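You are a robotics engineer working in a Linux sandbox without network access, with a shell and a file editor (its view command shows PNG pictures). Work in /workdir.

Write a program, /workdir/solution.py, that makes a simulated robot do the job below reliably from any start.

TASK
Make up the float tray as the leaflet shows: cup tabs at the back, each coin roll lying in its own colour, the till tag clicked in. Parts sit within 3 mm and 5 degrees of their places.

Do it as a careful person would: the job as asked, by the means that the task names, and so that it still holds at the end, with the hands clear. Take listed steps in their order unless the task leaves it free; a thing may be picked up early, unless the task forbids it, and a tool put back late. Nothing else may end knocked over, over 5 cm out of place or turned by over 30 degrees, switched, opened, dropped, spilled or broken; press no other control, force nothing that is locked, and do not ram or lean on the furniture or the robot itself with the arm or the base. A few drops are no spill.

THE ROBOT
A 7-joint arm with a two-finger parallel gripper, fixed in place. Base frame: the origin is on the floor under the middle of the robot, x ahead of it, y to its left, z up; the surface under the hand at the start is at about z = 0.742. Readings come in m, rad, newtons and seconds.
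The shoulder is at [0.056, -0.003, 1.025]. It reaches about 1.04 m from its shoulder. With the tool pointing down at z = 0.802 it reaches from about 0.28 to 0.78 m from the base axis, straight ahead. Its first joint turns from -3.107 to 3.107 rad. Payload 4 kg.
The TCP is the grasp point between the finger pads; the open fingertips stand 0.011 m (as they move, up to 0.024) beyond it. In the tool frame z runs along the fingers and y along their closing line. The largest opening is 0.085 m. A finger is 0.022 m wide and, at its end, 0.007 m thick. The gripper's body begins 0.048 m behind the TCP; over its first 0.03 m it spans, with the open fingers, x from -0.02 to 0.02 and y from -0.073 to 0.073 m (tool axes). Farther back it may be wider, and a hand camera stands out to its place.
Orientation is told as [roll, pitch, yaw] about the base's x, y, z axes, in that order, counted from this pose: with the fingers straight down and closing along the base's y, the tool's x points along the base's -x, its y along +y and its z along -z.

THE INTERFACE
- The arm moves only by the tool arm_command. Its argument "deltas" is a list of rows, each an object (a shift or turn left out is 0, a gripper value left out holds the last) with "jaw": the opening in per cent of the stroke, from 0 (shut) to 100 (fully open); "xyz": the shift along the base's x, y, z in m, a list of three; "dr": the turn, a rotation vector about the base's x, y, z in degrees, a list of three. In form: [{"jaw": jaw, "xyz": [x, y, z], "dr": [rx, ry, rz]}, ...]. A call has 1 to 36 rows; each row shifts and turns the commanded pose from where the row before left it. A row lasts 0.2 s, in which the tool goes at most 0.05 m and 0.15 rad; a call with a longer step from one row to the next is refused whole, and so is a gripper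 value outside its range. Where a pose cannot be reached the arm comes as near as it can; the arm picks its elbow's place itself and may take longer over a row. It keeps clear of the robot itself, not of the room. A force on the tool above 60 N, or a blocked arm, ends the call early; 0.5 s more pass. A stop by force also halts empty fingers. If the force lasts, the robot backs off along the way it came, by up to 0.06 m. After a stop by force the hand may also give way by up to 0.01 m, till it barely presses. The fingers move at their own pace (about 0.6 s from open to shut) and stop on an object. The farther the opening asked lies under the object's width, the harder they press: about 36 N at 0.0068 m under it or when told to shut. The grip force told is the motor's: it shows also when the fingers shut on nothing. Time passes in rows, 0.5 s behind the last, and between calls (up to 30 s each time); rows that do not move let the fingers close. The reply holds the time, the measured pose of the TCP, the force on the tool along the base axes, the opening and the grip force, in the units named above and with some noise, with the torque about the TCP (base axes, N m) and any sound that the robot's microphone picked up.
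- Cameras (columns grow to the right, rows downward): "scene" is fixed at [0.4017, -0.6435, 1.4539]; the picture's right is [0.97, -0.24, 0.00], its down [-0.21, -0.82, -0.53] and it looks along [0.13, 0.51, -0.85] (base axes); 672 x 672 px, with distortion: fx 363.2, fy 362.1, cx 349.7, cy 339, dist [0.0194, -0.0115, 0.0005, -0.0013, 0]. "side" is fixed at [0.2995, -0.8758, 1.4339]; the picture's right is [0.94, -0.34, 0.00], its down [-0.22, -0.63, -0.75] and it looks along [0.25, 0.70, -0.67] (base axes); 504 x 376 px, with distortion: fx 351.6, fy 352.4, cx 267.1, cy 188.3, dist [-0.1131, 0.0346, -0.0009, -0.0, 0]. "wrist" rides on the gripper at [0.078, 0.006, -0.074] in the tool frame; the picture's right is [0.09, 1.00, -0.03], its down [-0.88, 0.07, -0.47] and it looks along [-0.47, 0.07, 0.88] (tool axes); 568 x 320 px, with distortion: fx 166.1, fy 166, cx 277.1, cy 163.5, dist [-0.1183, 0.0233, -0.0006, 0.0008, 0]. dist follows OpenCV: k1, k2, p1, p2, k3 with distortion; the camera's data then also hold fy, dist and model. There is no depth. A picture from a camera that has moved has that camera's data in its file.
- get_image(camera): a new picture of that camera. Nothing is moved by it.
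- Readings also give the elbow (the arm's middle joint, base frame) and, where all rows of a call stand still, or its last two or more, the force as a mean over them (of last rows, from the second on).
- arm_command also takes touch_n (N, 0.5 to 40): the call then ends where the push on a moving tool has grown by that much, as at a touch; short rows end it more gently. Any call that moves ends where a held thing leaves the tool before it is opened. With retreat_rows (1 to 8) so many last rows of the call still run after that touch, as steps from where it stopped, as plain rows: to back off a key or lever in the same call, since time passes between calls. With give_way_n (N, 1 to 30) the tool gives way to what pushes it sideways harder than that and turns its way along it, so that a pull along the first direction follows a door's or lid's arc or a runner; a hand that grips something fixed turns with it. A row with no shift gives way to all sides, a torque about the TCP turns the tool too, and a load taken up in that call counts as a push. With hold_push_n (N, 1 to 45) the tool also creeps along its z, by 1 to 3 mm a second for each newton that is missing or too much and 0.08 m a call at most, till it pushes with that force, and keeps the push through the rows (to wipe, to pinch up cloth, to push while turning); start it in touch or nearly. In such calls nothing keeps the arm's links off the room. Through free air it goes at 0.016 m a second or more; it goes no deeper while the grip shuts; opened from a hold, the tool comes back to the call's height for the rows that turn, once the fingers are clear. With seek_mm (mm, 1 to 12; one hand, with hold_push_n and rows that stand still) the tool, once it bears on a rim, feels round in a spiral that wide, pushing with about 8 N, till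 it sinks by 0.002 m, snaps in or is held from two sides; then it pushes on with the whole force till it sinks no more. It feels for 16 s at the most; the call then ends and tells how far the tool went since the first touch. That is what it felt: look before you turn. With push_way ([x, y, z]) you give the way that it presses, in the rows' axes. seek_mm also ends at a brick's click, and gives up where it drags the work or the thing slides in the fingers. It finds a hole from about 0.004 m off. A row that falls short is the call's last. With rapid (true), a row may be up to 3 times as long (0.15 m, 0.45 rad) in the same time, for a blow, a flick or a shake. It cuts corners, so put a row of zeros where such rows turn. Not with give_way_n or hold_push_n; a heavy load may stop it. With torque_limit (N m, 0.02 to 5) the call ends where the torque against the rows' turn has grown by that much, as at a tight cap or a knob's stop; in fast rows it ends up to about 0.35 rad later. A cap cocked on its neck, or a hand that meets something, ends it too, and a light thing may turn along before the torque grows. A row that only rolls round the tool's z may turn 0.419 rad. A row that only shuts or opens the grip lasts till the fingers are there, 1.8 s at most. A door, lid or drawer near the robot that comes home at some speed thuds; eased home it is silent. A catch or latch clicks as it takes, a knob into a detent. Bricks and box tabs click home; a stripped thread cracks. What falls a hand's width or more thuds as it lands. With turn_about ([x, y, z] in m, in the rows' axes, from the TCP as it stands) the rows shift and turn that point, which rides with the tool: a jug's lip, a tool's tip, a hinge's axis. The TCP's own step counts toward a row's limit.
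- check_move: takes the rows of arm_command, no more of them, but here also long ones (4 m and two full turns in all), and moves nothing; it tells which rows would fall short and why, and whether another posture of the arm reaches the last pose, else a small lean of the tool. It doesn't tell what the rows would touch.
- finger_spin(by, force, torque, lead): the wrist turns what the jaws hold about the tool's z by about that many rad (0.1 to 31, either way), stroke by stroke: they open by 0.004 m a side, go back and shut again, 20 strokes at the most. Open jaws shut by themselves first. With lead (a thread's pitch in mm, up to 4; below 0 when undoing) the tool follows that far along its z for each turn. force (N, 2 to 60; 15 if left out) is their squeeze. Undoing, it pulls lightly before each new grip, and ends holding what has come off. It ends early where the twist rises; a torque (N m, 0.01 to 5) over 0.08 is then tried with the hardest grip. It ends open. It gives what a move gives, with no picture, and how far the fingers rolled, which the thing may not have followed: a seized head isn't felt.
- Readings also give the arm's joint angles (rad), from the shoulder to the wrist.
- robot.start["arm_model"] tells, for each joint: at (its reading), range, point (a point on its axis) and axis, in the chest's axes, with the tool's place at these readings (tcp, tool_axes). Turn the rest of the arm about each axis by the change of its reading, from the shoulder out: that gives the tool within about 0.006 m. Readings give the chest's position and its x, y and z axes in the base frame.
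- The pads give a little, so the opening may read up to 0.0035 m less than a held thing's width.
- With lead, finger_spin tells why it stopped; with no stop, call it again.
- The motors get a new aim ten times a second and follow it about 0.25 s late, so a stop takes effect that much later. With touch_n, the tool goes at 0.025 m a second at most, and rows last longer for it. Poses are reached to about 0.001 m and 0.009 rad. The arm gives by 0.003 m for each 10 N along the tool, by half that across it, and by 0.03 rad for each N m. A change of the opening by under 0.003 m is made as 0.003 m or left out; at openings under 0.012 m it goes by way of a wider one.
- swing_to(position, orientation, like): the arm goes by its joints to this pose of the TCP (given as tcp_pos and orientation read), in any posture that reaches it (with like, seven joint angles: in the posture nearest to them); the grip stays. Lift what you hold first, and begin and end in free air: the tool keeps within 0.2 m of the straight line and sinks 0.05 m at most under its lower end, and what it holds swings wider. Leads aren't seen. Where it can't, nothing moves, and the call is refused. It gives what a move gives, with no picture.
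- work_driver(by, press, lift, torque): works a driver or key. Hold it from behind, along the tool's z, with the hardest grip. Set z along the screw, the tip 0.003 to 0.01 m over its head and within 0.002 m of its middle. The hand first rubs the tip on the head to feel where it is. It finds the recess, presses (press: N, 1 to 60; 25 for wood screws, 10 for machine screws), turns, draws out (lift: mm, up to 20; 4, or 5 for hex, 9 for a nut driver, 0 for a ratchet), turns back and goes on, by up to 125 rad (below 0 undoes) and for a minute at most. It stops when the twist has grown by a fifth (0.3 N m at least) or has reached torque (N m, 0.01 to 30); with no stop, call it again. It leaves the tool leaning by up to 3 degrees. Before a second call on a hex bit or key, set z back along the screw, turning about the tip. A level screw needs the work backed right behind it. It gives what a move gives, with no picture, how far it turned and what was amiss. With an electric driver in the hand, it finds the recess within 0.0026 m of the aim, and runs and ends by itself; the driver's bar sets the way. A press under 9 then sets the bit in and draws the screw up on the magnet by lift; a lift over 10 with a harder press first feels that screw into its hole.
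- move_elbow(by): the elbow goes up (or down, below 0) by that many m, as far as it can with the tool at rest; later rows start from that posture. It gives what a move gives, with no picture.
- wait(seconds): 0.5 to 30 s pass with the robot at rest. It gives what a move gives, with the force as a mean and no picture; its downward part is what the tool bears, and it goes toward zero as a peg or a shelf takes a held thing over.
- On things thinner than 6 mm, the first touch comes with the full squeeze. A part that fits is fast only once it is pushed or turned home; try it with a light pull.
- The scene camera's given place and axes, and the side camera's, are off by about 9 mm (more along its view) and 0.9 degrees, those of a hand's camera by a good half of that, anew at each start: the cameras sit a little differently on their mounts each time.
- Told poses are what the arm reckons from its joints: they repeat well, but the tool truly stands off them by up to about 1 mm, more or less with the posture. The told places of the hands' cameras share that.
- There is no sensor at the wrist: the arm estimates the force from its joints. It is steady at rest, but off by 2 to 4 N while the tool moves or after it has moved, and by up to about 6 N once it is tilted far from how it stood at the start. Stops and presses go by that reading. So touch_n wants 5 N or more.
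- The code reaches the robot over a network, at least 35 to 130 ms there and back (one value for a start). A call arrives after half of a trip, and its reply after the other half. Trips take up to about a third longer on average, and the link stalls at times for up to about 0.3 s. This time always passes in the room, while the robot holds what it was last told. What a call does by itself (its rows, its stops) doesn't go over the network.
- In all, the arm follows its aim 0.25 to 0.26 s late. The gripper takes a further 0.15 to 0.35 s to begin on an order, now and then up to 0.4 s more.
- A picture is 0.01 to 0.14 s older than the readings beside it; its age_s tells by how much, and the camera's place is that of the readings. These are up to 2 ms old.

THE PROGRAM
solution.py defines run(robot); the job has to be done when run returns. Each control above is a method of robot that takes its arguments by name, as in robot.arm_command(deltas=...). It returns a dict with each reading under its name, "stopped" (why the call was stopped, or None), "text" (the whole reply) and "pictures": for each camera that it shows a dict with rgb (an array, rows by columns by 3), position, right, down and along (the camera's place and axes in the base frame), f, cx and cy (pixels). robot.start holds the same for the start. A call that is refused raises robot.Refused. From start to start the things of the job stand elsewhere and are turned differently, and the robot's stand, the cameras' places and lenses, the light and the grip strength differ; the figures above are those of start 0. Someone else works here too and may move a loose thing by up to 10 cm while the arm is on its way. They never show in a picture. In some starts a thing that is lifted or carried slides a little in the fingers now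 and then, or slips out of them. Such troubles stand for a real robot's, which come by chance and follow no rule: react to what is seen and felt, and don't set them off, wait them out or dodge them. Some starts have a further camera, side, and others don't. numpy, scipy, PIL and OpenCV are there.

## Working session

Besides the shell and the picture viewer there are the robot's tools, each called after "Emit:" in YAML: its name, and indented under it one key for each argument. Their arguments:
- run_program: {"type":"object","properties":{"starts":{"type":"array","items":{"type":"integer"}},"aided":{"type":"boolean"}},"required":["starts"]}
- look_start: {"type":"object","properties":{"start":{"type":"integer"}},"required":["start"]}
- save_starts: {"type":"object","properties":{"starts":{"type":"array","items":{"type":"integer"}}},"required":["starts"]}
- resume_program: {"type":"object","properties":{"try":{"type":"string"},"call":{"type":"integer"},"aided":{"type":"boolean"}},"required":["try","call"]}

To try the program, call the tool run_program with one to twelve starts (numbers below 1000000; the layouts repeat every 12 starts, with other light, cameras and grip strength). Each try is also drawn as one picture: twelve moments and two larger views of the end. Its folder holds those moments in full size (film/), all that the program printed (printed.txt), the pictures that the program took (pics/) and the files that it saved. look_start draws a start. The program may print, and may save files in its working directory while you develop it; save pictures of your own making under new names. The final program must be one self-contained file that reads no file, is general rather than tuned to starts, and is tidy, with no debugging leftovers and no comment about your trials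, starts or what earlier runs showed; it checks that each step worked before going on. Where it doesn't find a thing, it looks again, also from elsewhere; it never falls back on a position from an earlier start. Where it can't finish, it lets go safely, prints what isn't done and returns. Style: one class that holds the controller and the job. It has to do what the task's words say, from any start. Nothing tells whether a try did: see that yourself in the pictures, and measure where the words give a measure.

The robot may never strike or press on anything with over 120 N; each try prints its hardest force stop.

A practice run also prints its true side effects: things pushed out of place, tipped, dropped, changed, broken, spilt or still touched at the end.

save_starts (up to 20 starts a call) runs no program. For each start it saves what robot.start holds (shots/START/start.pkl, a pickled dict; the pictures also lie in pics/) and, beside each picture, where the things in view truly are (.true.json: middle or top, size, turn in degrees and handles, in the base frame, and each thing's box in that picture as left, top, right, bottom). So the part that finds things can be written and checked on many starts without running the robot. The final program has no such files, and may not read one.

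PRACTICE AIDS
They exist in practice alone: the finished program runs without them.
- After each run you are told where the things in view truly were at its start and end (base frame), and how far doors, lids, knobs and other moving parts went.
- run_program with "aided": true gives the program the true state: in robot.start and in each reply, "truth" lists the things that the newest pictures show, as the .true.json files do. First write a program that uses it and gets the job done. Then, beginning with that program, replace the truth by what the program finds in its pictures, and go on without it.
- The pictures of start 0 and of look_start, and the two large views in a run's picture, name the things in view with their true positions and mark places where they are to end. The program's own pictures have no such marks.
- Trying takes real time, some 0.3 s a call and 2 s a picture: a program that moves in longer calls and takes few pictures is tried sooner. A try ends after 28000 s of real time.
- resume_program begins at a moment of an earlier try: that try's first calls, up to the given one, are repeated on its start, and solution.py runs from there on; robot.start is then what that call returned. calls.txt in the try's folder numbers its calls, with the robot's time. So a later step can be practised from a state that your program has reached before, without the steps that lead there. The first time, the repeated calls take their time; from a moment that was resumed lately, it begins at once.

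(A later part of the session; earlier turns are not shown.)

Emit:
look_start:
  start: 7

```text
t: 0.0
tcp_pos: [0.5035, -0.1774, 1.0408]
orientation: [-0.002, -0.002, 0.002]
contact_force: [0.0, 0.0, 0.0]
wrist_torque: [0.0, 0.0, 0.0]
gripper_width: 0.0851
grip_force: 0.1
joint angles: [0.063, 0.463, 0.719, 1.37, -0.302, 1.419, -2.491]
elbow: [0.2522, 0.0049, 1.3989]
chest position: [0.0, 0.0, 1.0248]
chest axes: [[1.0, 0.0004, 0.0], [-0.0004, 1.0, 0.0], [0.0, 0.0, 1.0]]
pictures: runs/002_start7/pics/000_scene.png, runs/002_start7/pics/000_wrist.png, runs/002_start7/pics/000_side.png
```

```bash
cd /workdir && python3 -c "
import cv2,numpy as np
ims=[cv2.imread(f'shots/{i}/pics/000_wrist.png') for i in (3,5,7,8,9,11)]
cv2.imwrite('v/w.png',np.vstack([np.hstack(ims[i:i+2]) for i in (0,2,4)]))
import json,pickle,glob
from scipy.spatial.transform import Rotation as R
names=set()
for i in range(12):
    s=pickle.load(open(f'shots/{i}/start.pkl','rb'))
    for f in glob.glob(f'shots/{i}/pics/*.true.json'):
        for t in json.load(open(f))['things']: names.add(t['name'])
    w=s['pictures']['wrist']
    print(i,np.round(w['position']-s['tcp_pos'],4),w['along'],w['right'],w['cx'],w['cy'], list(s['pictures']))
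print(names)
"
```

```text
0 [-0.0786  0.0054  0.0755] [ 0.4677  0.0666 -0.8814] [-0.0915  0.9955  0.0266] 277.1 163.5 ['scene', 'wrist', 'side']
1 [-0.08   -0.0037  0.0797] [ 0.4043 -0.0608 -0.9126] [-0.0221  0.9969 -0.0761] 282.7 159.4 ['scene', 'wrist', 'side']
2 [-0.0761  0.0029  0.0766] [ 0.5021 -0.0347 -0.8641] [-0.0055  0.9991 -0.0434] 279.8 158.0 ['scene', 'wrist', 'side']
3 [-0.0754  0.0025  0.0778] [ 0.4896 -0.0551 -0.8703] [-0.0183  0.9972 -0.0735] 288.7 152.6 ['scene', 'wrist', 'side']
4 [-0.0838  0.0057  0.0761] [ 0.392   0.0451 -0.9189] [0.0489 0.9964 0.0698] 272.4 155.9 ['scene', 'wrist', 'side']
5 [-0.0822  0.0001  0.0777] [ 5.042e-01  8.000e-04 -8.636e-01] [0.0797 0.9957 0.0475] 270.3 156.7 ['scene', 'wrist', 'side']
6 [-0.0834 -0.0009  0.0786] [ 0.4783 -0.0647 -0.8758] [-0.0222  0.9961 -0.0857] 287.9 168.9 ['scene', 'wrist', 'side']
7 [-0.081  0.005  0.08 ] [ 0.388   0.0359 -0.921 ] [-0.053   0.9985  0.0166] 287.8 167.0 ['scene', 'wrist', 'side']
8 [-0.0792  0.      0.077 ] [ 0.4569 -0.013  -0.8894] [-0.021   0.9994 -0.0255] 286.7 159.0 ['scene', 'wrist', 'side']
9 [-0.0801 -0.0034  0.0815] [ 0.3711  0.0481 -0.9273] [-0.0265  0.9988  0.0412] 277.8 153.6 ['scene', 'wrist', 'side']
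10 [-0.0768 -0.0048  0.0757] [ 0.4283  0.0184 -0.9035] [0.0711 0.996  0.054 ] 288.0 160.3 ['scene', 'wrist', 'side']
11 [-0.0826  0.0049  0.0762] [ 0.4771  0.0607 -0.8768] [-0.0865  0.996   0.0219] 290.3 163.8 ['scene', 'wrist', 'side']
{'two pound coin roll', 'one pound coin roll', 'fifty pence coin cup', 'two pence coin roll', 'twenty pence coin roll', 'ten pence coin roll', 'twenty pound note bundle', 'one pound coin cup', 'two pence coin cup', 'fifty pence coin roll', 'five pound note bundle', 'ten pound note bundle', 'ten pence coin cup', 'float tray', 'twenty pence coin cup', 'two pound coin cup'}
```

View /workdir/v/w.png

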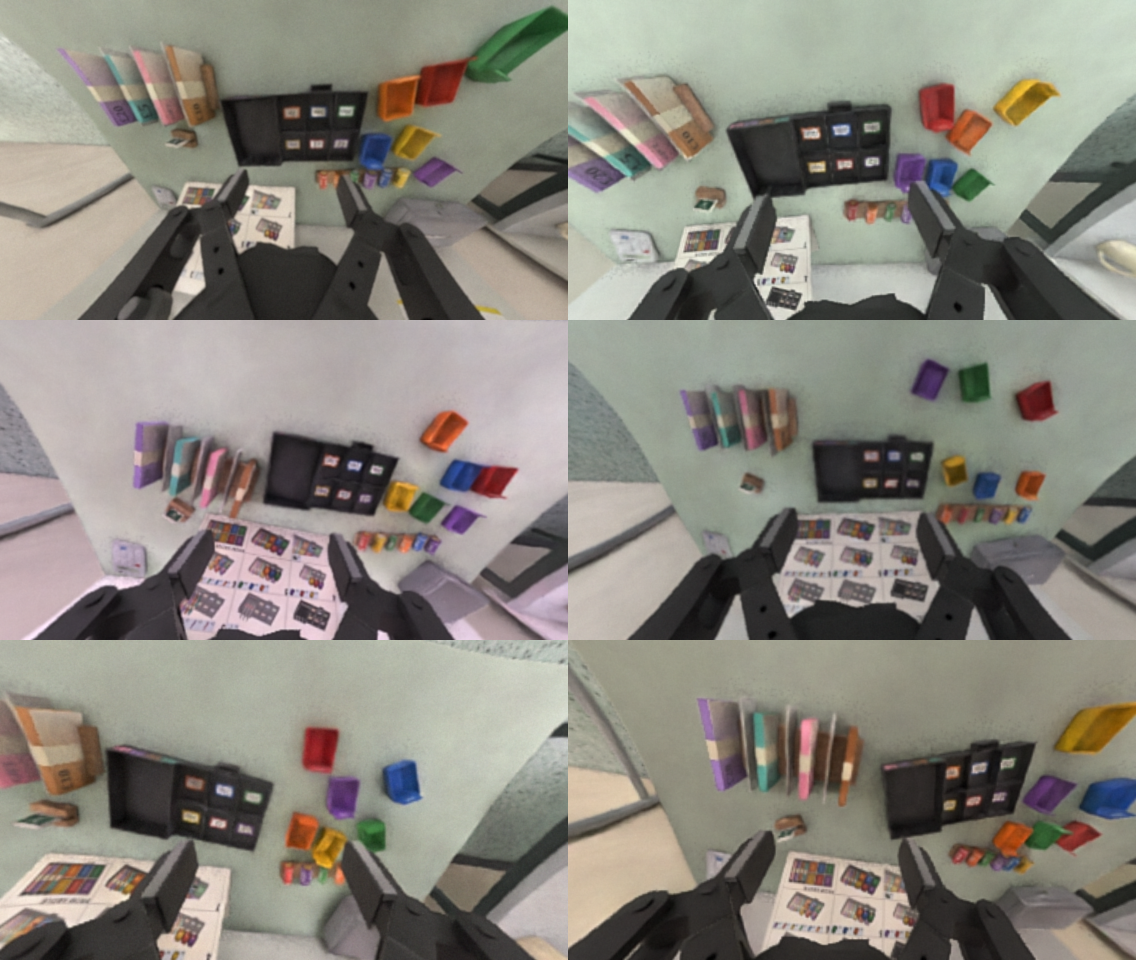

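View /workdir/runs/002_start7/pics/000_scene.png

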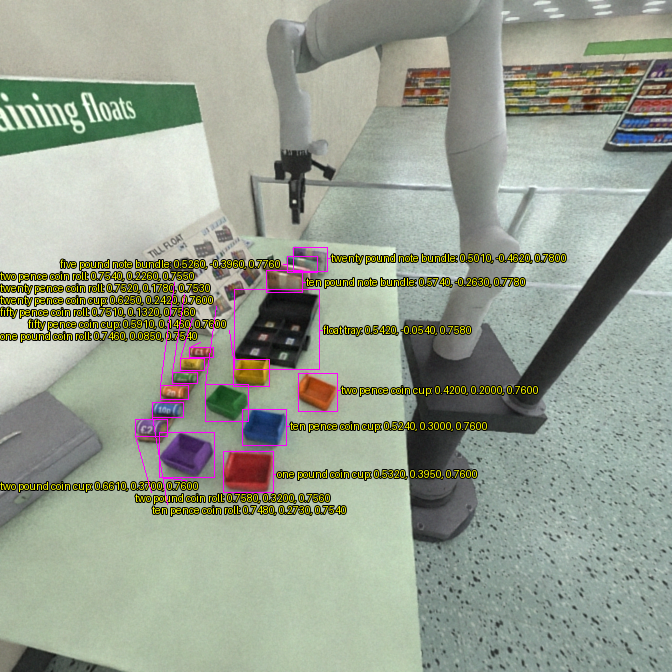

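```bash
cd /workdir && cat > base.py <<'EOF'
import numpy as np, json, pickle
from scipy.spatial.transform import Rotation as Rot
R0 = np.diag([-1., 1., -1.])
class Arm:
    def __init__(s, robot):
        s.r = robot; s.take(robot.start)
        s.cp = s.p.copy(); s.cR = s.R.copy()
        s.truth = {}
        for t in robot.start.get('truth', []) or []: s.truth[t['name']] = t
    def take(s, rep):
        s.rep = rep
        if 'tcp_pos' in rep:
            s.p = np.array(rep['tcp_pos']); s.R = Rot.from_euler('xyz', rep['orientation']).as_matrix()
        return rep
    def move(s, p, yaw=0, pitch=0, roll=0, jaw=None, step=0.045, hold=0, **kw):
        R = Rot.from_euler('xyz', [roll, pitch, yaw], degrees=True).as_matrix()
        p = np.array(p, float)
        d = p - s.cp; rv = Rot.from_matrix(R @ s.cR.T).as_rotvec()
        n = int(max(1, np.ceil(np.linalg.norm(d) / step), np.ceil(np.linalg.norm(rv) / 0.14)))
        rows = [dict(xyz=list(d / n), dr=list(np.degrees(rv) / n)) for _ in range(n)] + [dict(xyz=[0,0,0]) for _ in range(hold)]
        if jaw is not None:
            for r in rows: r['jaw'] = jaw
        for i in range(0, len(rows), 36):
            rep = s.take(s.r.arm_command(deltas=rows[i:i + 36], **kw))
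            if rep['stopped']: break
        s.cp, s.cR = p, R
        if rep['stopped']:
            print('STOP', rep['stopped']); s.cp = s.p.copy(); s.cR = s.R.copy()
        return rep
    def pic(s, cam='wrist'):
        rep = s.r.get_image(camera=cam)
        for t in rep.get('truth', []) or []: s.truth[t['name']] = t
        return rep
EOF
cat base.py > solution.py; cat >> solution.py <<'EOF'
def run(robot):
    a = Arm(robot)
    print(type(robot.start.get('truth')))
    T = a.truth
    tr = T['float tray']; c = np.array(tr['centre']); z0 = tr['foot_top_z'][0]
    yw = tr['yaw'] + 90
    def W(x, y, z):
        t = np.radians(yw)
        return [c[0] + x*np.cos(t) - y*np.sin(t), c[1] + x*np.sin(t) + y*np.cos(t), z0 + z]
    def shot(p, *ar, **kw):
        r = a.move(p, *ar, **kw); print('target', np.round(p, 4), ar, 'got', r['tcp_pos'], r['orientation'], list(r['pictures']), r['t'])
        r = a.pic(); print([t['name'] for t in r['truth']], r.get('t'))
        return r
    r = a.move(W(0, 0, 0.22), yw); print(r['text']); print(r.keys())
    r = a.pic(); print(r['text']); print(r.keys())
    shot(W(0.04, 0, 0.12), yw)
    shot(W(0.04, -0.09, 0.075), yw)
    shot(W(0.04, 0.06, 0.075), yw)
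    shot(W(-0.04, 0.06, 0.075), yw)
    shot(W(-0.04, -0.09, 0.075), yw)
    shot(W(-0.13, -0.09, 0.06), yw)
    shot(W(-0.13, 0.06, 0.06), yw)
    shot(W(0.1, 0.06, 0.08), yw)
    shot(W(0.1, -0.09, 0.08), yw)
    b = np.array(T['five pound note bundle']['centre'])
    shot(W(0.0, -0.09, 0.16), yw)
    shot([b[0] + 0.05, b[1] + 0.07, z0 + 0.16], -11)
    shot([b[0] + 0.05, b[1] + 0.03, z0 + 0.12], -11)
    shot([b[0] - 0.05, b[1] + 0.05, z0 + 0.12], -11)
    shot([0.62, -0.44, z0 + 0.12], -11)
    shot([0.62, -0.44, z0 + 0.08], -11)
    a.move([0.6, -0.35, z0 + 0.25], 0)
    shot([0.66, -0.3, z0 + 0.25], 0, -30)
    a.pic('scene'); a.pic('side')
    a.move([0.6, -0.2, z0 + 0.2], 0)
    shot([0.6, 0.2, z0 + 0.2], 0)
    b = np.array(T['one pound coin cup']['centre'])
    shot([b[0] + 0.04, b[1], z0 + 0.08], 7)
    shot([b[0] - 0.02, b[1], z0 + 0.08], 7)
    b = np.array(T['two pound coin roll']['centre'])
    shot([b[0], b[1], z0 + 0.09], -10)
    for n, t in a.truth.items(): print(t)
    for x in (0.76, 0.78, 0.8, 0.82, 0.84):
      for z in (0.02, 0.1):
        d = np.array([x, 0.215, z0 + z]) - a.cp
        print(x, z, robot.check_move(deltas=[dict(xyz=list(d))])['text'])
EOF
```

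```text
(no output)
```

Emit:
run_program:
  starts: [0]
  aided: true

```text
start 0: the program ran to its end; ended at 41 s after 56 calls; force stops 0; side effects: none; picture: runs/003_start0/film.png
truly, at the start (base frame, m): float tray middle [0.55, -0.121, 0.765], turned -111.0 degrees; two pound coin cup middle [0.704, 0.3, 0.767], turned 92.0 degrees; two pound coin roll middle [0.774, 0.026, 0.765], turned -100.0 degrees; one pound coin cup middle [0.485, 0.114, 0.767], turned -83.0 degrees; one pound coin roll middle [0.764, -0.021, 0.762], turned -100.0 degrees; fifty pence coin cup middle [0.677, 0.089, 0.767], turned 86.0 degrees; fifty pence coin roll middle [0.805, 0.215, 0.764], turned 80.0 degrees; twenty pence coin cup middle [0.691, 0.171, 0.767], turned -91.0 degrees; twenty pence coin roll middle [0.781, 0.074, 0.761], turned 80.0 degrees; ten pence coin cup middle [0.47, 0.209, 0.767], turned -71.0 degrees; ten pence coin roll middle [0.797, 0.167, 0.762], turned -100.0 degrees; two pence coin cup middle [0.531, 0.343, 0.767], turned -113.0 degrees; two pence coin roll middle [0.79, 0.12, 0.763], turned -100.0 degrees; five pound note bundle middle [0.425, -0.487, 0.783], turned -11.0 degrees; ten pound note bundle middle [0.452, -0.346, 0.785], turned -11.0 degrees; twenty pound note bundle middle [0.412, -0.557, 0.787], turned -11.0 degrees
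truly, at the end (base frame, m): float tray middle [0.55, -0.121, 0.765], turned -111.0 degrees; two pound coin cup middle [0.704, 0.3, 0.767], turned 92.0 degrees; two pound coin roll middle [0.774, 0.026, 0.765], turned -100.0 degrees; one pound coin cup middle [0.485, 0.114, 0.767], turned -83.0 degrees; one pound coin roll middle [0.764, -0.021, 0.762], turned -100.0 degrees; fifty pence coin cup middle [0.677, 0.089, 0.767], turned 86.0 degrees; fifty pence coin roll middle [0.805, 0.215, 0.764], turned 80.0 degrees; twenty pence coin cup middle [0.691, 0.171, 0.767], turned -91.0 degrees; twenty pence coin roll middle [0.781, 0.074, 0.761], turned 80.0 degrees; ten pence coin cup middle [0.47, 0.209, 0.767], turned -71.0 degrees; ten pence coin roll middle [0.797, 0.167, 0.762], turned -100.0 degrees; two pence coin cup middle [0.531, 0.343, 0.767], turned -113.0 degrees; two pence coin roll middle [0.79, 0.12, 0.763], turned -100.0 degrees; five pound note bundle middle [0.425, -0.487, 0.783], turned -11.0 degrees; ten pound note bundle middle [0.452, -0.346, 0.785], turned -11.0 degrees; twenty pound note bundle middle [0.412, -0.557, 0.787], turned -11.0 degrees
4], 'size': [0.133, 0.014, 0.069], 'yaw': -11.0, 'tilt': 0, 'foot_top_z': [0.75, 0.819]}
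{'name': 'note divider', 'centre': [0.445, -0.381, 0.774], 'size': [0.163, 0.003, 0.047], 'yaw': -11.0, 'tilt': 0, 'foot_top_z': [0.75, 0.797]}
0.76 0.02 would fall short: row 1 (row 1: joint 7 at its end (1 is at the shoulder); short by 0.186 m and 0.0 rad; another posture of the arm reaches the last pose)
0.76 0.1 would fall short: row 1 (row 1: joint 7 at its end (1 is at the shoulder); short by 0.177 m and 0.0 rad; another posture of the arm reaches the last pose)
0.78 0.02 would fall short: row 1 (row 1: joint 7 at its end (1 is at the shoulder); short by 0.192 m and 0.0 rad; no clear posture reaches the last pose from here; it does with the tool turned by [0.157, -0.209, 0.0] rad about the base axes)
0.78 0.1 would fall short: row 1 (row 1: joint 7 at its end (1 is at the shoulder); short by 0.182 m and 0.0 rad; no clear posture reaches the last pose from here; it does with the tool turned by [0.157, -0.209, 0.0] rad about the base axes)
0.8 0.02 would fall short: row 1 (row 1: joint 7 at its end (1 is at the shoulder); short by 0.195 m and 0.0 rad; no clear posture reaches the last pose from here; it does with the tool turned by [0.297, -0.419, 0.0] rad about the base axes)
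0.8 0.1 would fall short: row 1 (row 1: joint 7 at its end (1 is at the shoulder); short by 0.185 m and 0.0 rad; no clear posture reaches the last pose from here; it does with the tool turned by [0.297, -0.419, 0.0] rad about the base axes)
0.82 0.02 would fall short: row 1 (row 1: joint 7 at its end (1 is at the shoulder); short by 0.202 m and 0.0 rad; no clear posture reaches the last pose from here; it does with the tool turned by [0.297, -0.419, 0.0] rad about the base axes)
0.82 0.1 would fall short: row 1 (row 1: joint 7 at its end (1 is at the shoulder); short by 0.191 m and 0.0 rad; no clear posture reaches the last pose from here; it does with the tool turned by [0.297, -0.419, 0.0] rad about the base axes)
0.84 0.02 would fall short: row 1 (row 1: joint 7 at its end (1 is at the shoulder); short by 0.209 m and 0.0 rad; no clear posture reaches the last pose from here; it does with the tool turned by [0.297, -0.419, 0.0] rad about the base axes)
0.84 0.1 would fall short: row 1 (row 1: joint 7 at its end (1 is at the shoulder); short by 0.197 m and 0.0 rad; no clear posture reaches the last pose from here; it does with the tool turned by [0.297, -0.419, 0.0] rad about the base axes)
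```

```bash
cd /workdir/runs/003_start0 && ls . pics film | head -120 | tr '\n' ' '; cut -c1-330 printed.txt | grep -v "would fall" | grep -v "^\['"; head -12 calls.txt | cut -c1-200
```

```text
.: calls.txt film film.png pics printed.txt solution.py  film: 00_0s.png 01_6s.png 02_13s.png 03_13s.png 04_18s.png 05_23s.png 06_30s.png 07_30s.png 08_35s.png 09_35s.png 10_40s.png 11_41s.png  pics: 000_scene.json 000_scene.png 000_side.json 000_side.png 000_wrist.json 000_wrist.png 002_wrist.json 002_wrist.png 004_wrist.json 004_wrist.png 007_wrist.json 007_wrist.png 009_wrist.json 009_wrist.png 011_wrist.json 011_wrist.png 013_wrist.json 013_wrist.png 016_wrist.json 016_wrist.png 018_wrist.json 018_wrist.png 020_wrist.json 020_wrist.png 023_wrist.json 023_wrist.png 025_wrist.json 025_wrist.png 027_wrist.json 027_wrist.png 029_wrist.json 029_wrist.png 032_wrist.json 032_wrist.png 034_wrist.json 034_wrist.png 036_wrist.json 036_wrist.png 040_wrist.json 040_wrist.png 041_scene.json 041_scene.png 042_side.json 042_side.png 045_wrist.json 045_wrist.png 048_wrist.json 048_wrist.png 050_wrist.json 050_wrist.png 053_wrist.json 053_wrist.png <class 'list'>
t: 3.0
tcp_pos: [0.5499, -0.1227, 0.9621]
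orientation: [0.0, -0.004, -0.37]
contact_force: [0.1, 0.5, 0.1]
wrist_torque: [-0.14, 0.14, 0.01]
gripper_width: 0.0851
grip_force: 0.0
joint angles: [0.028, 0.546, 0.45, 1.436, -0.244, 1.21, -3.061]
elbow: [0.2808, 0.0001, 1.3828]
joints allow a turn about the tool's z of: [0.524, -6.283]
chest position: [0.0001, -0.0001, 1.0248]
chest axes: [[1.0, 0.0, 0.0], [0.0, 1.0, 0.0], [0.0, 0.0, 1.0]]
dict_keys(['stopped', 'text', 't', 'tcp_pos', 'orientation', 'contact_force', 'wrist_torque', 'gripper_width', 'grip_force', 'joint angles', 'elbow', "joints allow a turn about the tool's z of", 'chest position', 'chest axes', 'truth', 'pictures'])
taken
dict_keys(['stopped', 'text', 'taken', 'truth', 'pictures'])
target [ 0.5873 -0.1353  0.862 ] (-21.0,) got [0.5869, -0.1358, 0.8631] [-0.002, -0.004, -0.37] [] 4.9
target [ 0.5551 -0.2194  0.817 ] (-21.0,) got [0.5555, -0.2189, 0.8178] [0.002, -0.004, -0.368] [] 6.1
target [ 0.6088 -0.0793  0.817 ] (-21.0,) got [0.6089, -0.0797, 0.8181] [-0.005, -0.003, -0.372] [] 7.5
target [ 0.5342 -0.0507  0.817 ] (-21.0,) got [0.5341, -0.0504, 0.8184] [0.0, -0.009, -0.37] [] 8.5
target [ 0.4804 -0.1907  0.817 ] (-21.0,) got [0.4808, -0.1907, 0.817] [-0.002, -0.003, -0.37] [] 10.7
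target [ 0.3964 -0.1584  0.802 ] (-21.0,) got [0.3965, -0.1587, 0.8018] [-0.002, -0.003, -0.37] [] 12.6
target [ 0.4501 -0.0184  0.802 ] (-21.0,) got [0.4504, -0.0193, 0.8022] [-0.007, -0.003, -0.37] [] 14.0
target [ 0.6649 -0.1008  0.822 ] (-21.0,) got [0.665, -0.0996, 0.8231] [-0.002, -0.003, -0.37] [] 16.5
target [ 0.6111 -0.2409  0.822 ] (-21.0,) got [0.6112, -0.2398, 0.8221] [0.004, -0.005, -0.368] [] 17.9
target [ 0.5177 -0.205   0.902 ] (-21.0,) got [0.5181, -0.2042, 0.9025] [-0.002, -0.005, -0.37] [] 19.3
target [ 0.475 -0.417  0.902] (-11,) got [0.4759, -0.4173, 0.9028] [0.007, -0.002, -0.19] [] 20.9
target [ 0.475 -0.457  0.862] (-11,) got [0.4759, -0.457, 0.863] [0.002, 0.002, -0.192] [] 21.9
target [ 0.375 -0.437  0.862] (-11,) got [0.3755, -0.4366, 0.8631] [0.0, -0.003, -0.192] [] 23.1
target [ 0.62  -0.44   0.862] (-11,) got [0.6198, -0.4395, 0.862] [0.002, 0.002, -0.192] [] 25.3
target [ 0.62  -0.44   0.822] (-11,) got [0.6219, -0.4397, 0.8261] [0.0, -0.003, -0.192] [] 26.1
target [ 0.66  -0.3    0.992] (0, -30) got [0.6604, -0.2997, 0.9919] [0.004, -0.52, 0.0] [] 29.9
target [0.6   0.2   0.942] (0,) got [0.6001, 0.2004, 0.9423] [-0.005, -0.002, -0.002] [] 33.9
target [0.525 0.114 0.822] (7,) got [0.5249, 0.1137, 0.8221] [0.0, -0.005, 0.12] [] 35.3
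target [0.465 0.114 0.822] (7,) got [0.4651, 0.1131, 0.822] [0.0, -0.007, 0.12] [] 36.3
target [0.774 0.026 0.832] (-10,) got [0.7651, 0.0275, 0.8316] [0.002, -0.003, -0.164] [] 40.5
{'name': 'float tray', 'centre': [0.55, -0.121, 0.765], 'size': [0.311, 0.187, 0.046], 'yaw': -111.0, 'tilt': 0, 'foot_top_z': [0.742, 0.788]}
{'name': 'two pound coin cup', 'centre': [0.704, 0.3, 0.767], 'size': [0.058, 0.079, 0.051], 'yaw': 92.0, 'tilt': 0, 'foot_top_z': [0.742, 0.793]}
{'name': 'two pound coin roll', 'centre': [0.774, 0.026, 0.765], 'size': [0.029, 0.029, 0.051], 'yaw': -100.0, 'tilt': 90, 'foot_top_z': [0.75, 0.779]}
{'name': 'one pound coin cup', 'centre': [0.485, 0.114, 0.767], 'size': [0.058, 0.079, 0.051], 'yaw': -83.0, 'tilt': 0, 'foot_top_z': [0.742, 0.793]}
{'name': 'one pound coin roll', 'centre': [0.764, -0.021, 0.762], 'size': [0.024, 0.024, 0.057], 'yaw': -100.0, 'tilt': 90, 'foot_top_z': [0.749, 0.774]}
{'name': 'fifty pence coin cup', 'centre': [0.677, 0.089, 0.767], 'size': [0.058, 0.079, 0.051], 'yaw': 86.0, 'tilt': 0, 'foot_top_z': [0.742, 0.793]}
{'name': 'fifty pence coin roll', 'centre': [0.805, 0.215, 0.764], 'size': [0.028, 0.028, 0.054], 'yaw': 80.0, 'tilt': 90, 'foot_top_z': [0.75, 0.778]}
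{'name': 'twenty pence coin cup', 'centre': [0.691, 0.171, 0.767], 'size': [0.058, 0.079, 0.051], 'yaw': -91.0, 'tilt': 0, 'foot_top_z': [0.742, 0.793]}
{'name': 'twenty pence coin roll', 'centre': [0.781, 0.074, 0.761], 'size': [0.022, 0.022, 0.052], 'yaw': 80.0, 'tilt': 90, 'foot_top_z': [0.748, 0.773]}
{'name': 'ten pence coin cup', 'centre': [0.47, 0.209, 0.767], 'size': [0.058, 0.079, 0.051], 'yaw': -71.0, 'tilt': 0, 'foot_top_z': [0.742, 0.793]}
{'name': 'ten pence coin roll', 'centre': [0.797, 0.167, 0.762], 'size': [0.025, 0.025, 0.056], 'yaw': -100.0, 'tilt': 90, 'foot_top_z': [0.749, 0.776]}
{'name': 'two pence coin cup', 'centre': [0.531, 0.343, 0.767], 'size': [0.058, 0.079, 0.051], 'yaw': -113.0, 'tilt': 0, 'foot_top_z': [0.742, 0.793]}
{'name': 'two pence coin roll', 'centre': [0.79, 0.12, 0.763], 'size': [0.027, 0.027, 0.052], 'yaw': -100.0, 'tilt': 90, 'foot_top_z': [0.749, 0.777]}
{'name': 'five pound note bundle', 'centre': [0.425, -0.487, 0.783], 'size': [0.128, 0.014, 0.067], 'yaw': -11.0, 'tilt': 0, 'foot_top_z': [0.75, 0.817]}
{'name': 'ten pound note bundle', 'centre': [0.452, -0.346, 0.785], 'size': [0.135, 0.014, 0.071], 'yaw': -11.0, 'tilt': 0, 'foot_top_z': [0.75, 0.821]}
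{'name': 'twenty pound note bundle', 'centre': [0.412, -0.557, 0.787], 'size': [0.142, 0.014, 0.075], 'yaw': -11.0, 'tilt': 0, 'foot_top_z': [0.75, 0.825]}
{'name': 'gift voucher bundle', 'centre': [0.439, -0.416, 0.784], 'size': [0.133, 0.014, 0.069], 'yaw': -11.0, 'tilt': 0, 'foot_top_z': [0.75, 0.819]}
{'name': 'note divider', 'centre': [0.445, -0.381, 0.774], 'size': [0.163, 0.003, 0.047], 'yaw': -11.0, 'tilt': 0, 'foot_top_z': [0.75, 0.797]}
1 3.0 s arm_command
2 3.0 s get_image
3 4.9 s arm_command
4 5.0 s get_image
5 6.1 s arm_command
6 6.2 s get_image
7 7.5 s arm_command
8 7.6 s get_image
9 8.5 s arm_command
10 8.6 s get_image
11 10.7 s arm_command
12 10.7 s get_image
```

```bash
cd /workdir && cat > mont.py <<'EOF'
import sys,cv2,numpy as np,glob
# usage: mont.py run cols scale n1 n2 ...
run,cols,sc=sys.argv[1],int(sys.argv[2]),float(sys.argv[3])
d=glob.glob(f'runs/{run}*')[0]
ims=[]
for n in sys.argv[4:]:
    f=sorted(glob.glob(f'{d}/pics/{int(n):03d}_*.png'))[-1]
    im=cv2.resize(cv2.imread(f),None,fx=sc,fy=sc,interpolation=cv2.INTER_CUBIC)
    im=(255*(im/255.)**0.7).astype(np.uint8)
    cv2.putText(im,n,(5,20),0,0.7,(0,255,255),2)
    ims.append(im)
while len(ims)%cols: ims.append(ims[0]*0)
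cv2.imwrite('v/m.png',np.vstack([np.hstack(ims[i:i+cols]) for i in range(0,len(ims),cols)]))
EOF
python3 mont.py 003 2 1.7 4 7 9 11 13 16 18 20
```

```text
(no output)
```

View /workdir/v/m.png

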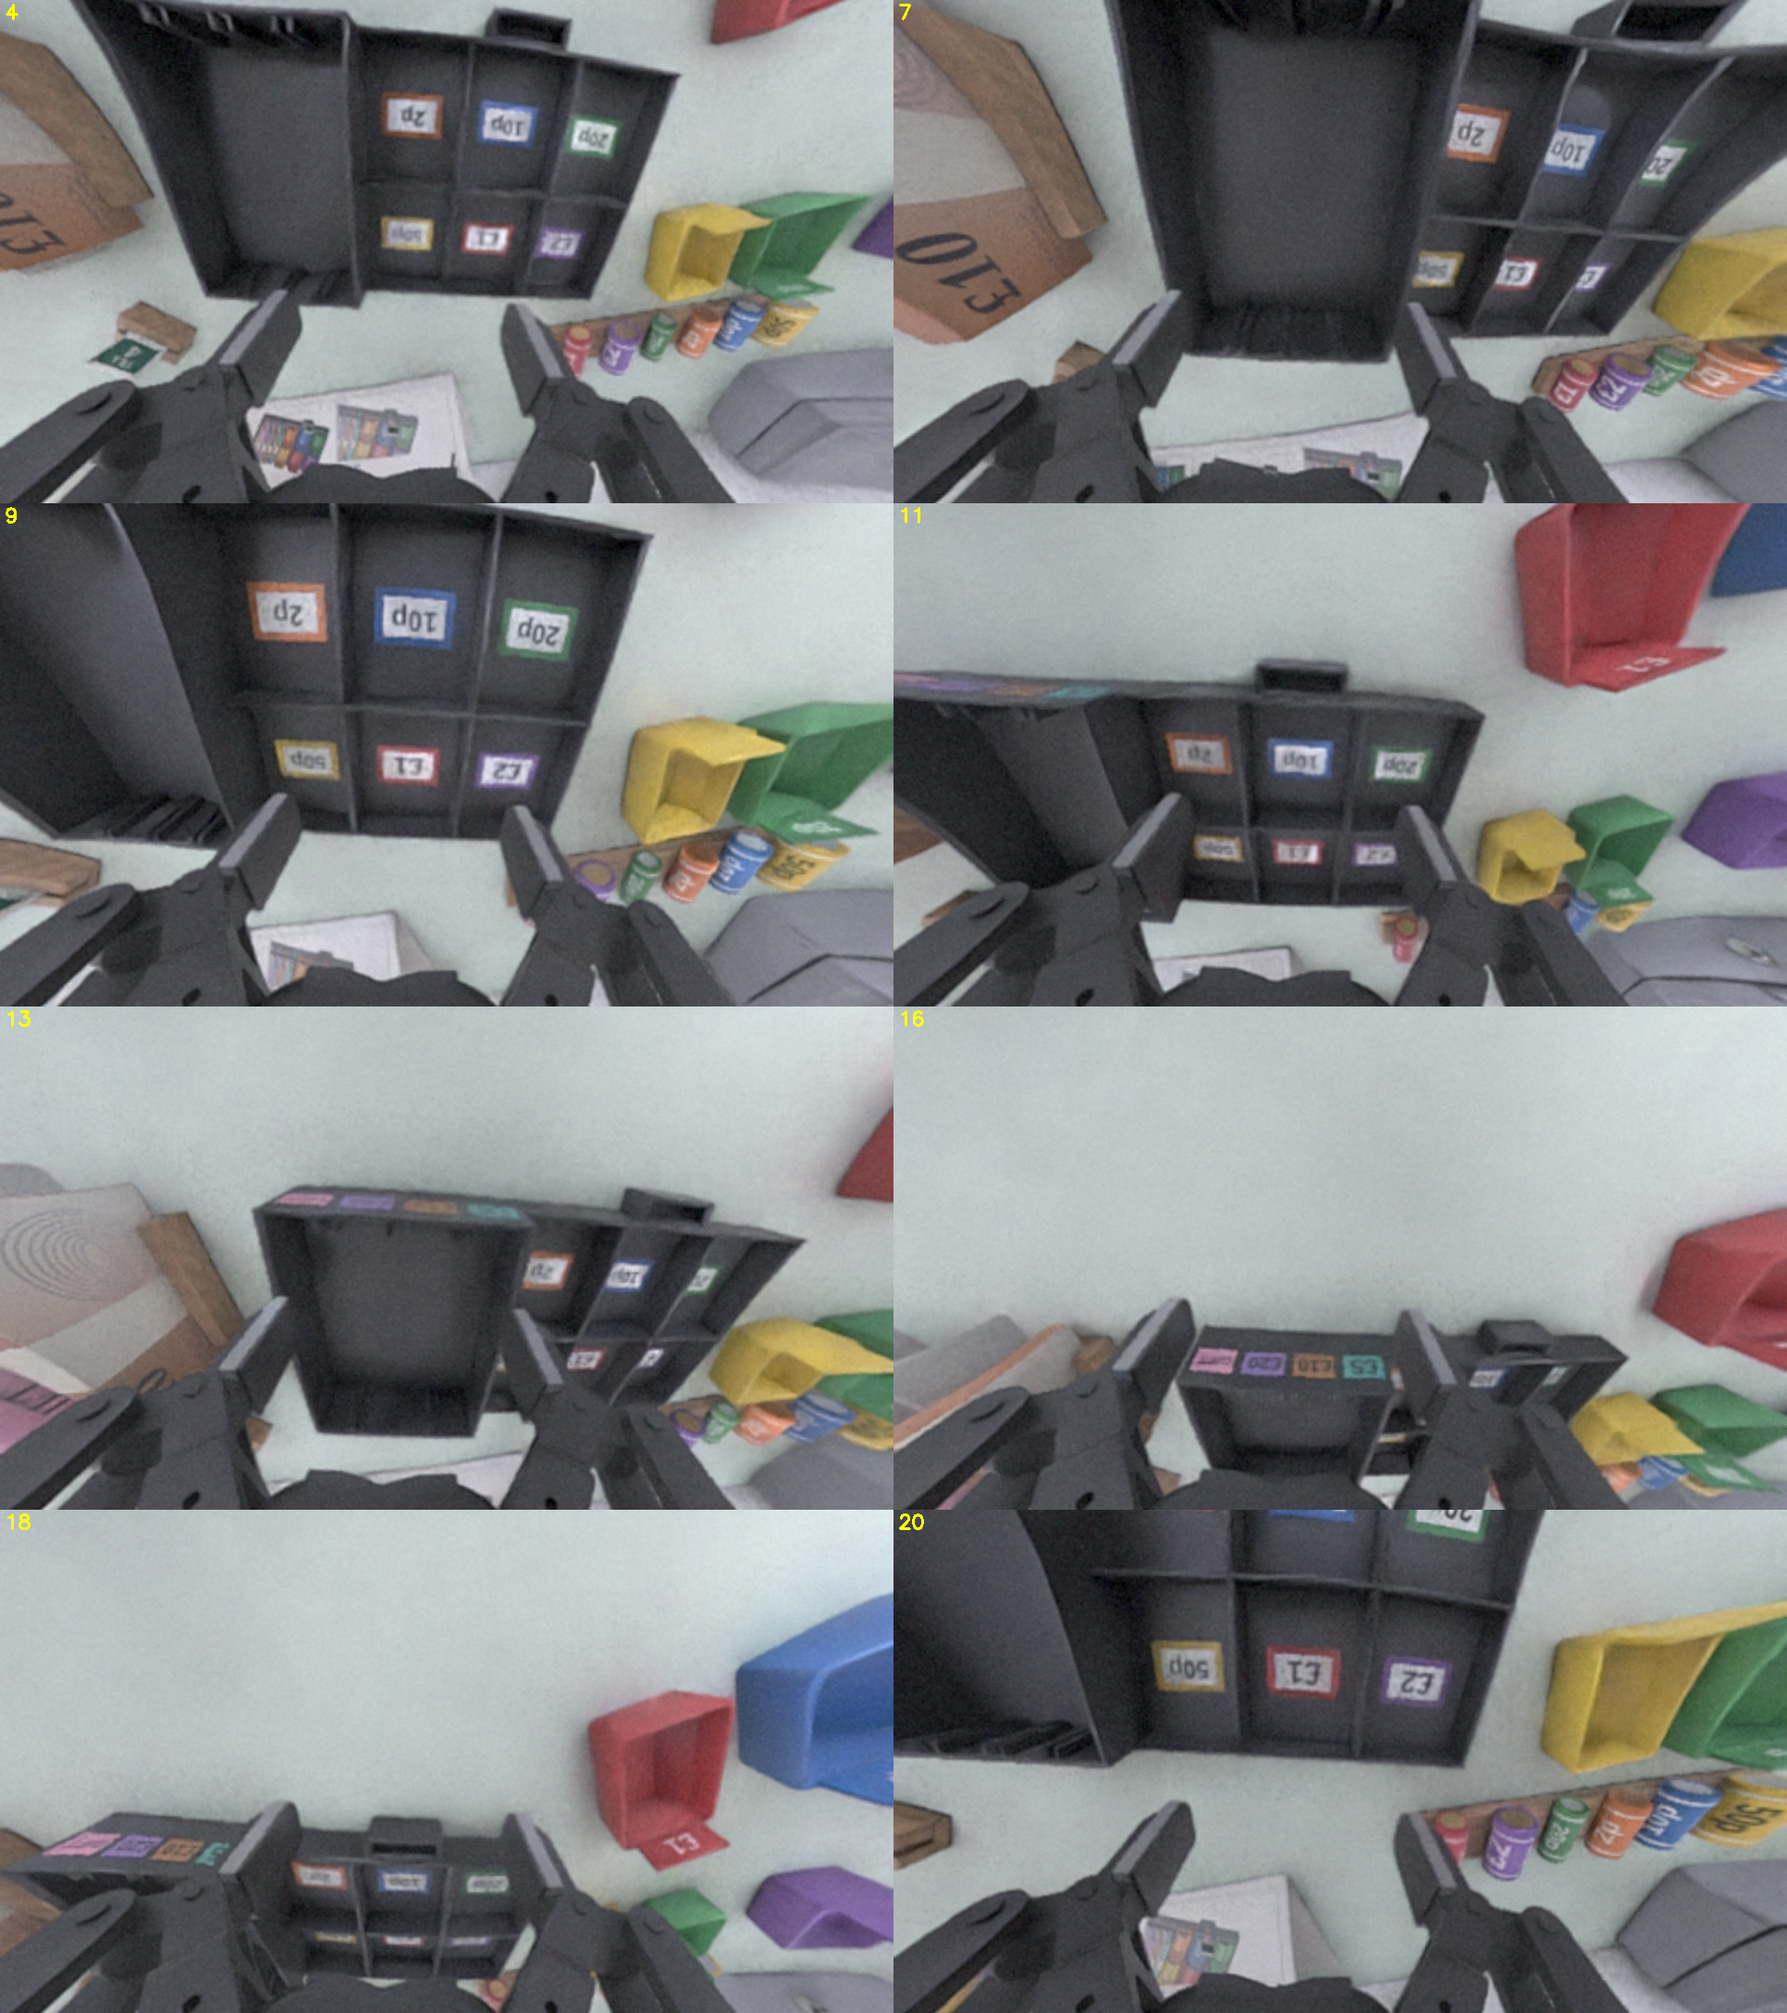

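```bash
cd /workdir && python3 mont.py 003 2 1.6 23 29 32 36 40 48 50 53; cat runs/003_start0/pics/004_wrist.json
```

```text
{"position": [0.5155, -0.1021, 0.9384], "right": [0.2752, 0.9611, 0.0248], "down": [0.8431, -0.2536, 0.4744], "along": [0.4622, -0.1096, -0.88], "f": 166.1, "cx": 277.1, "cy": 163.5, "fy": 166.0, "dist": [-0.1183, 0.0233, -0.0006, 0.0008, 0], "model": "radial", "age_s": 0.041}
```

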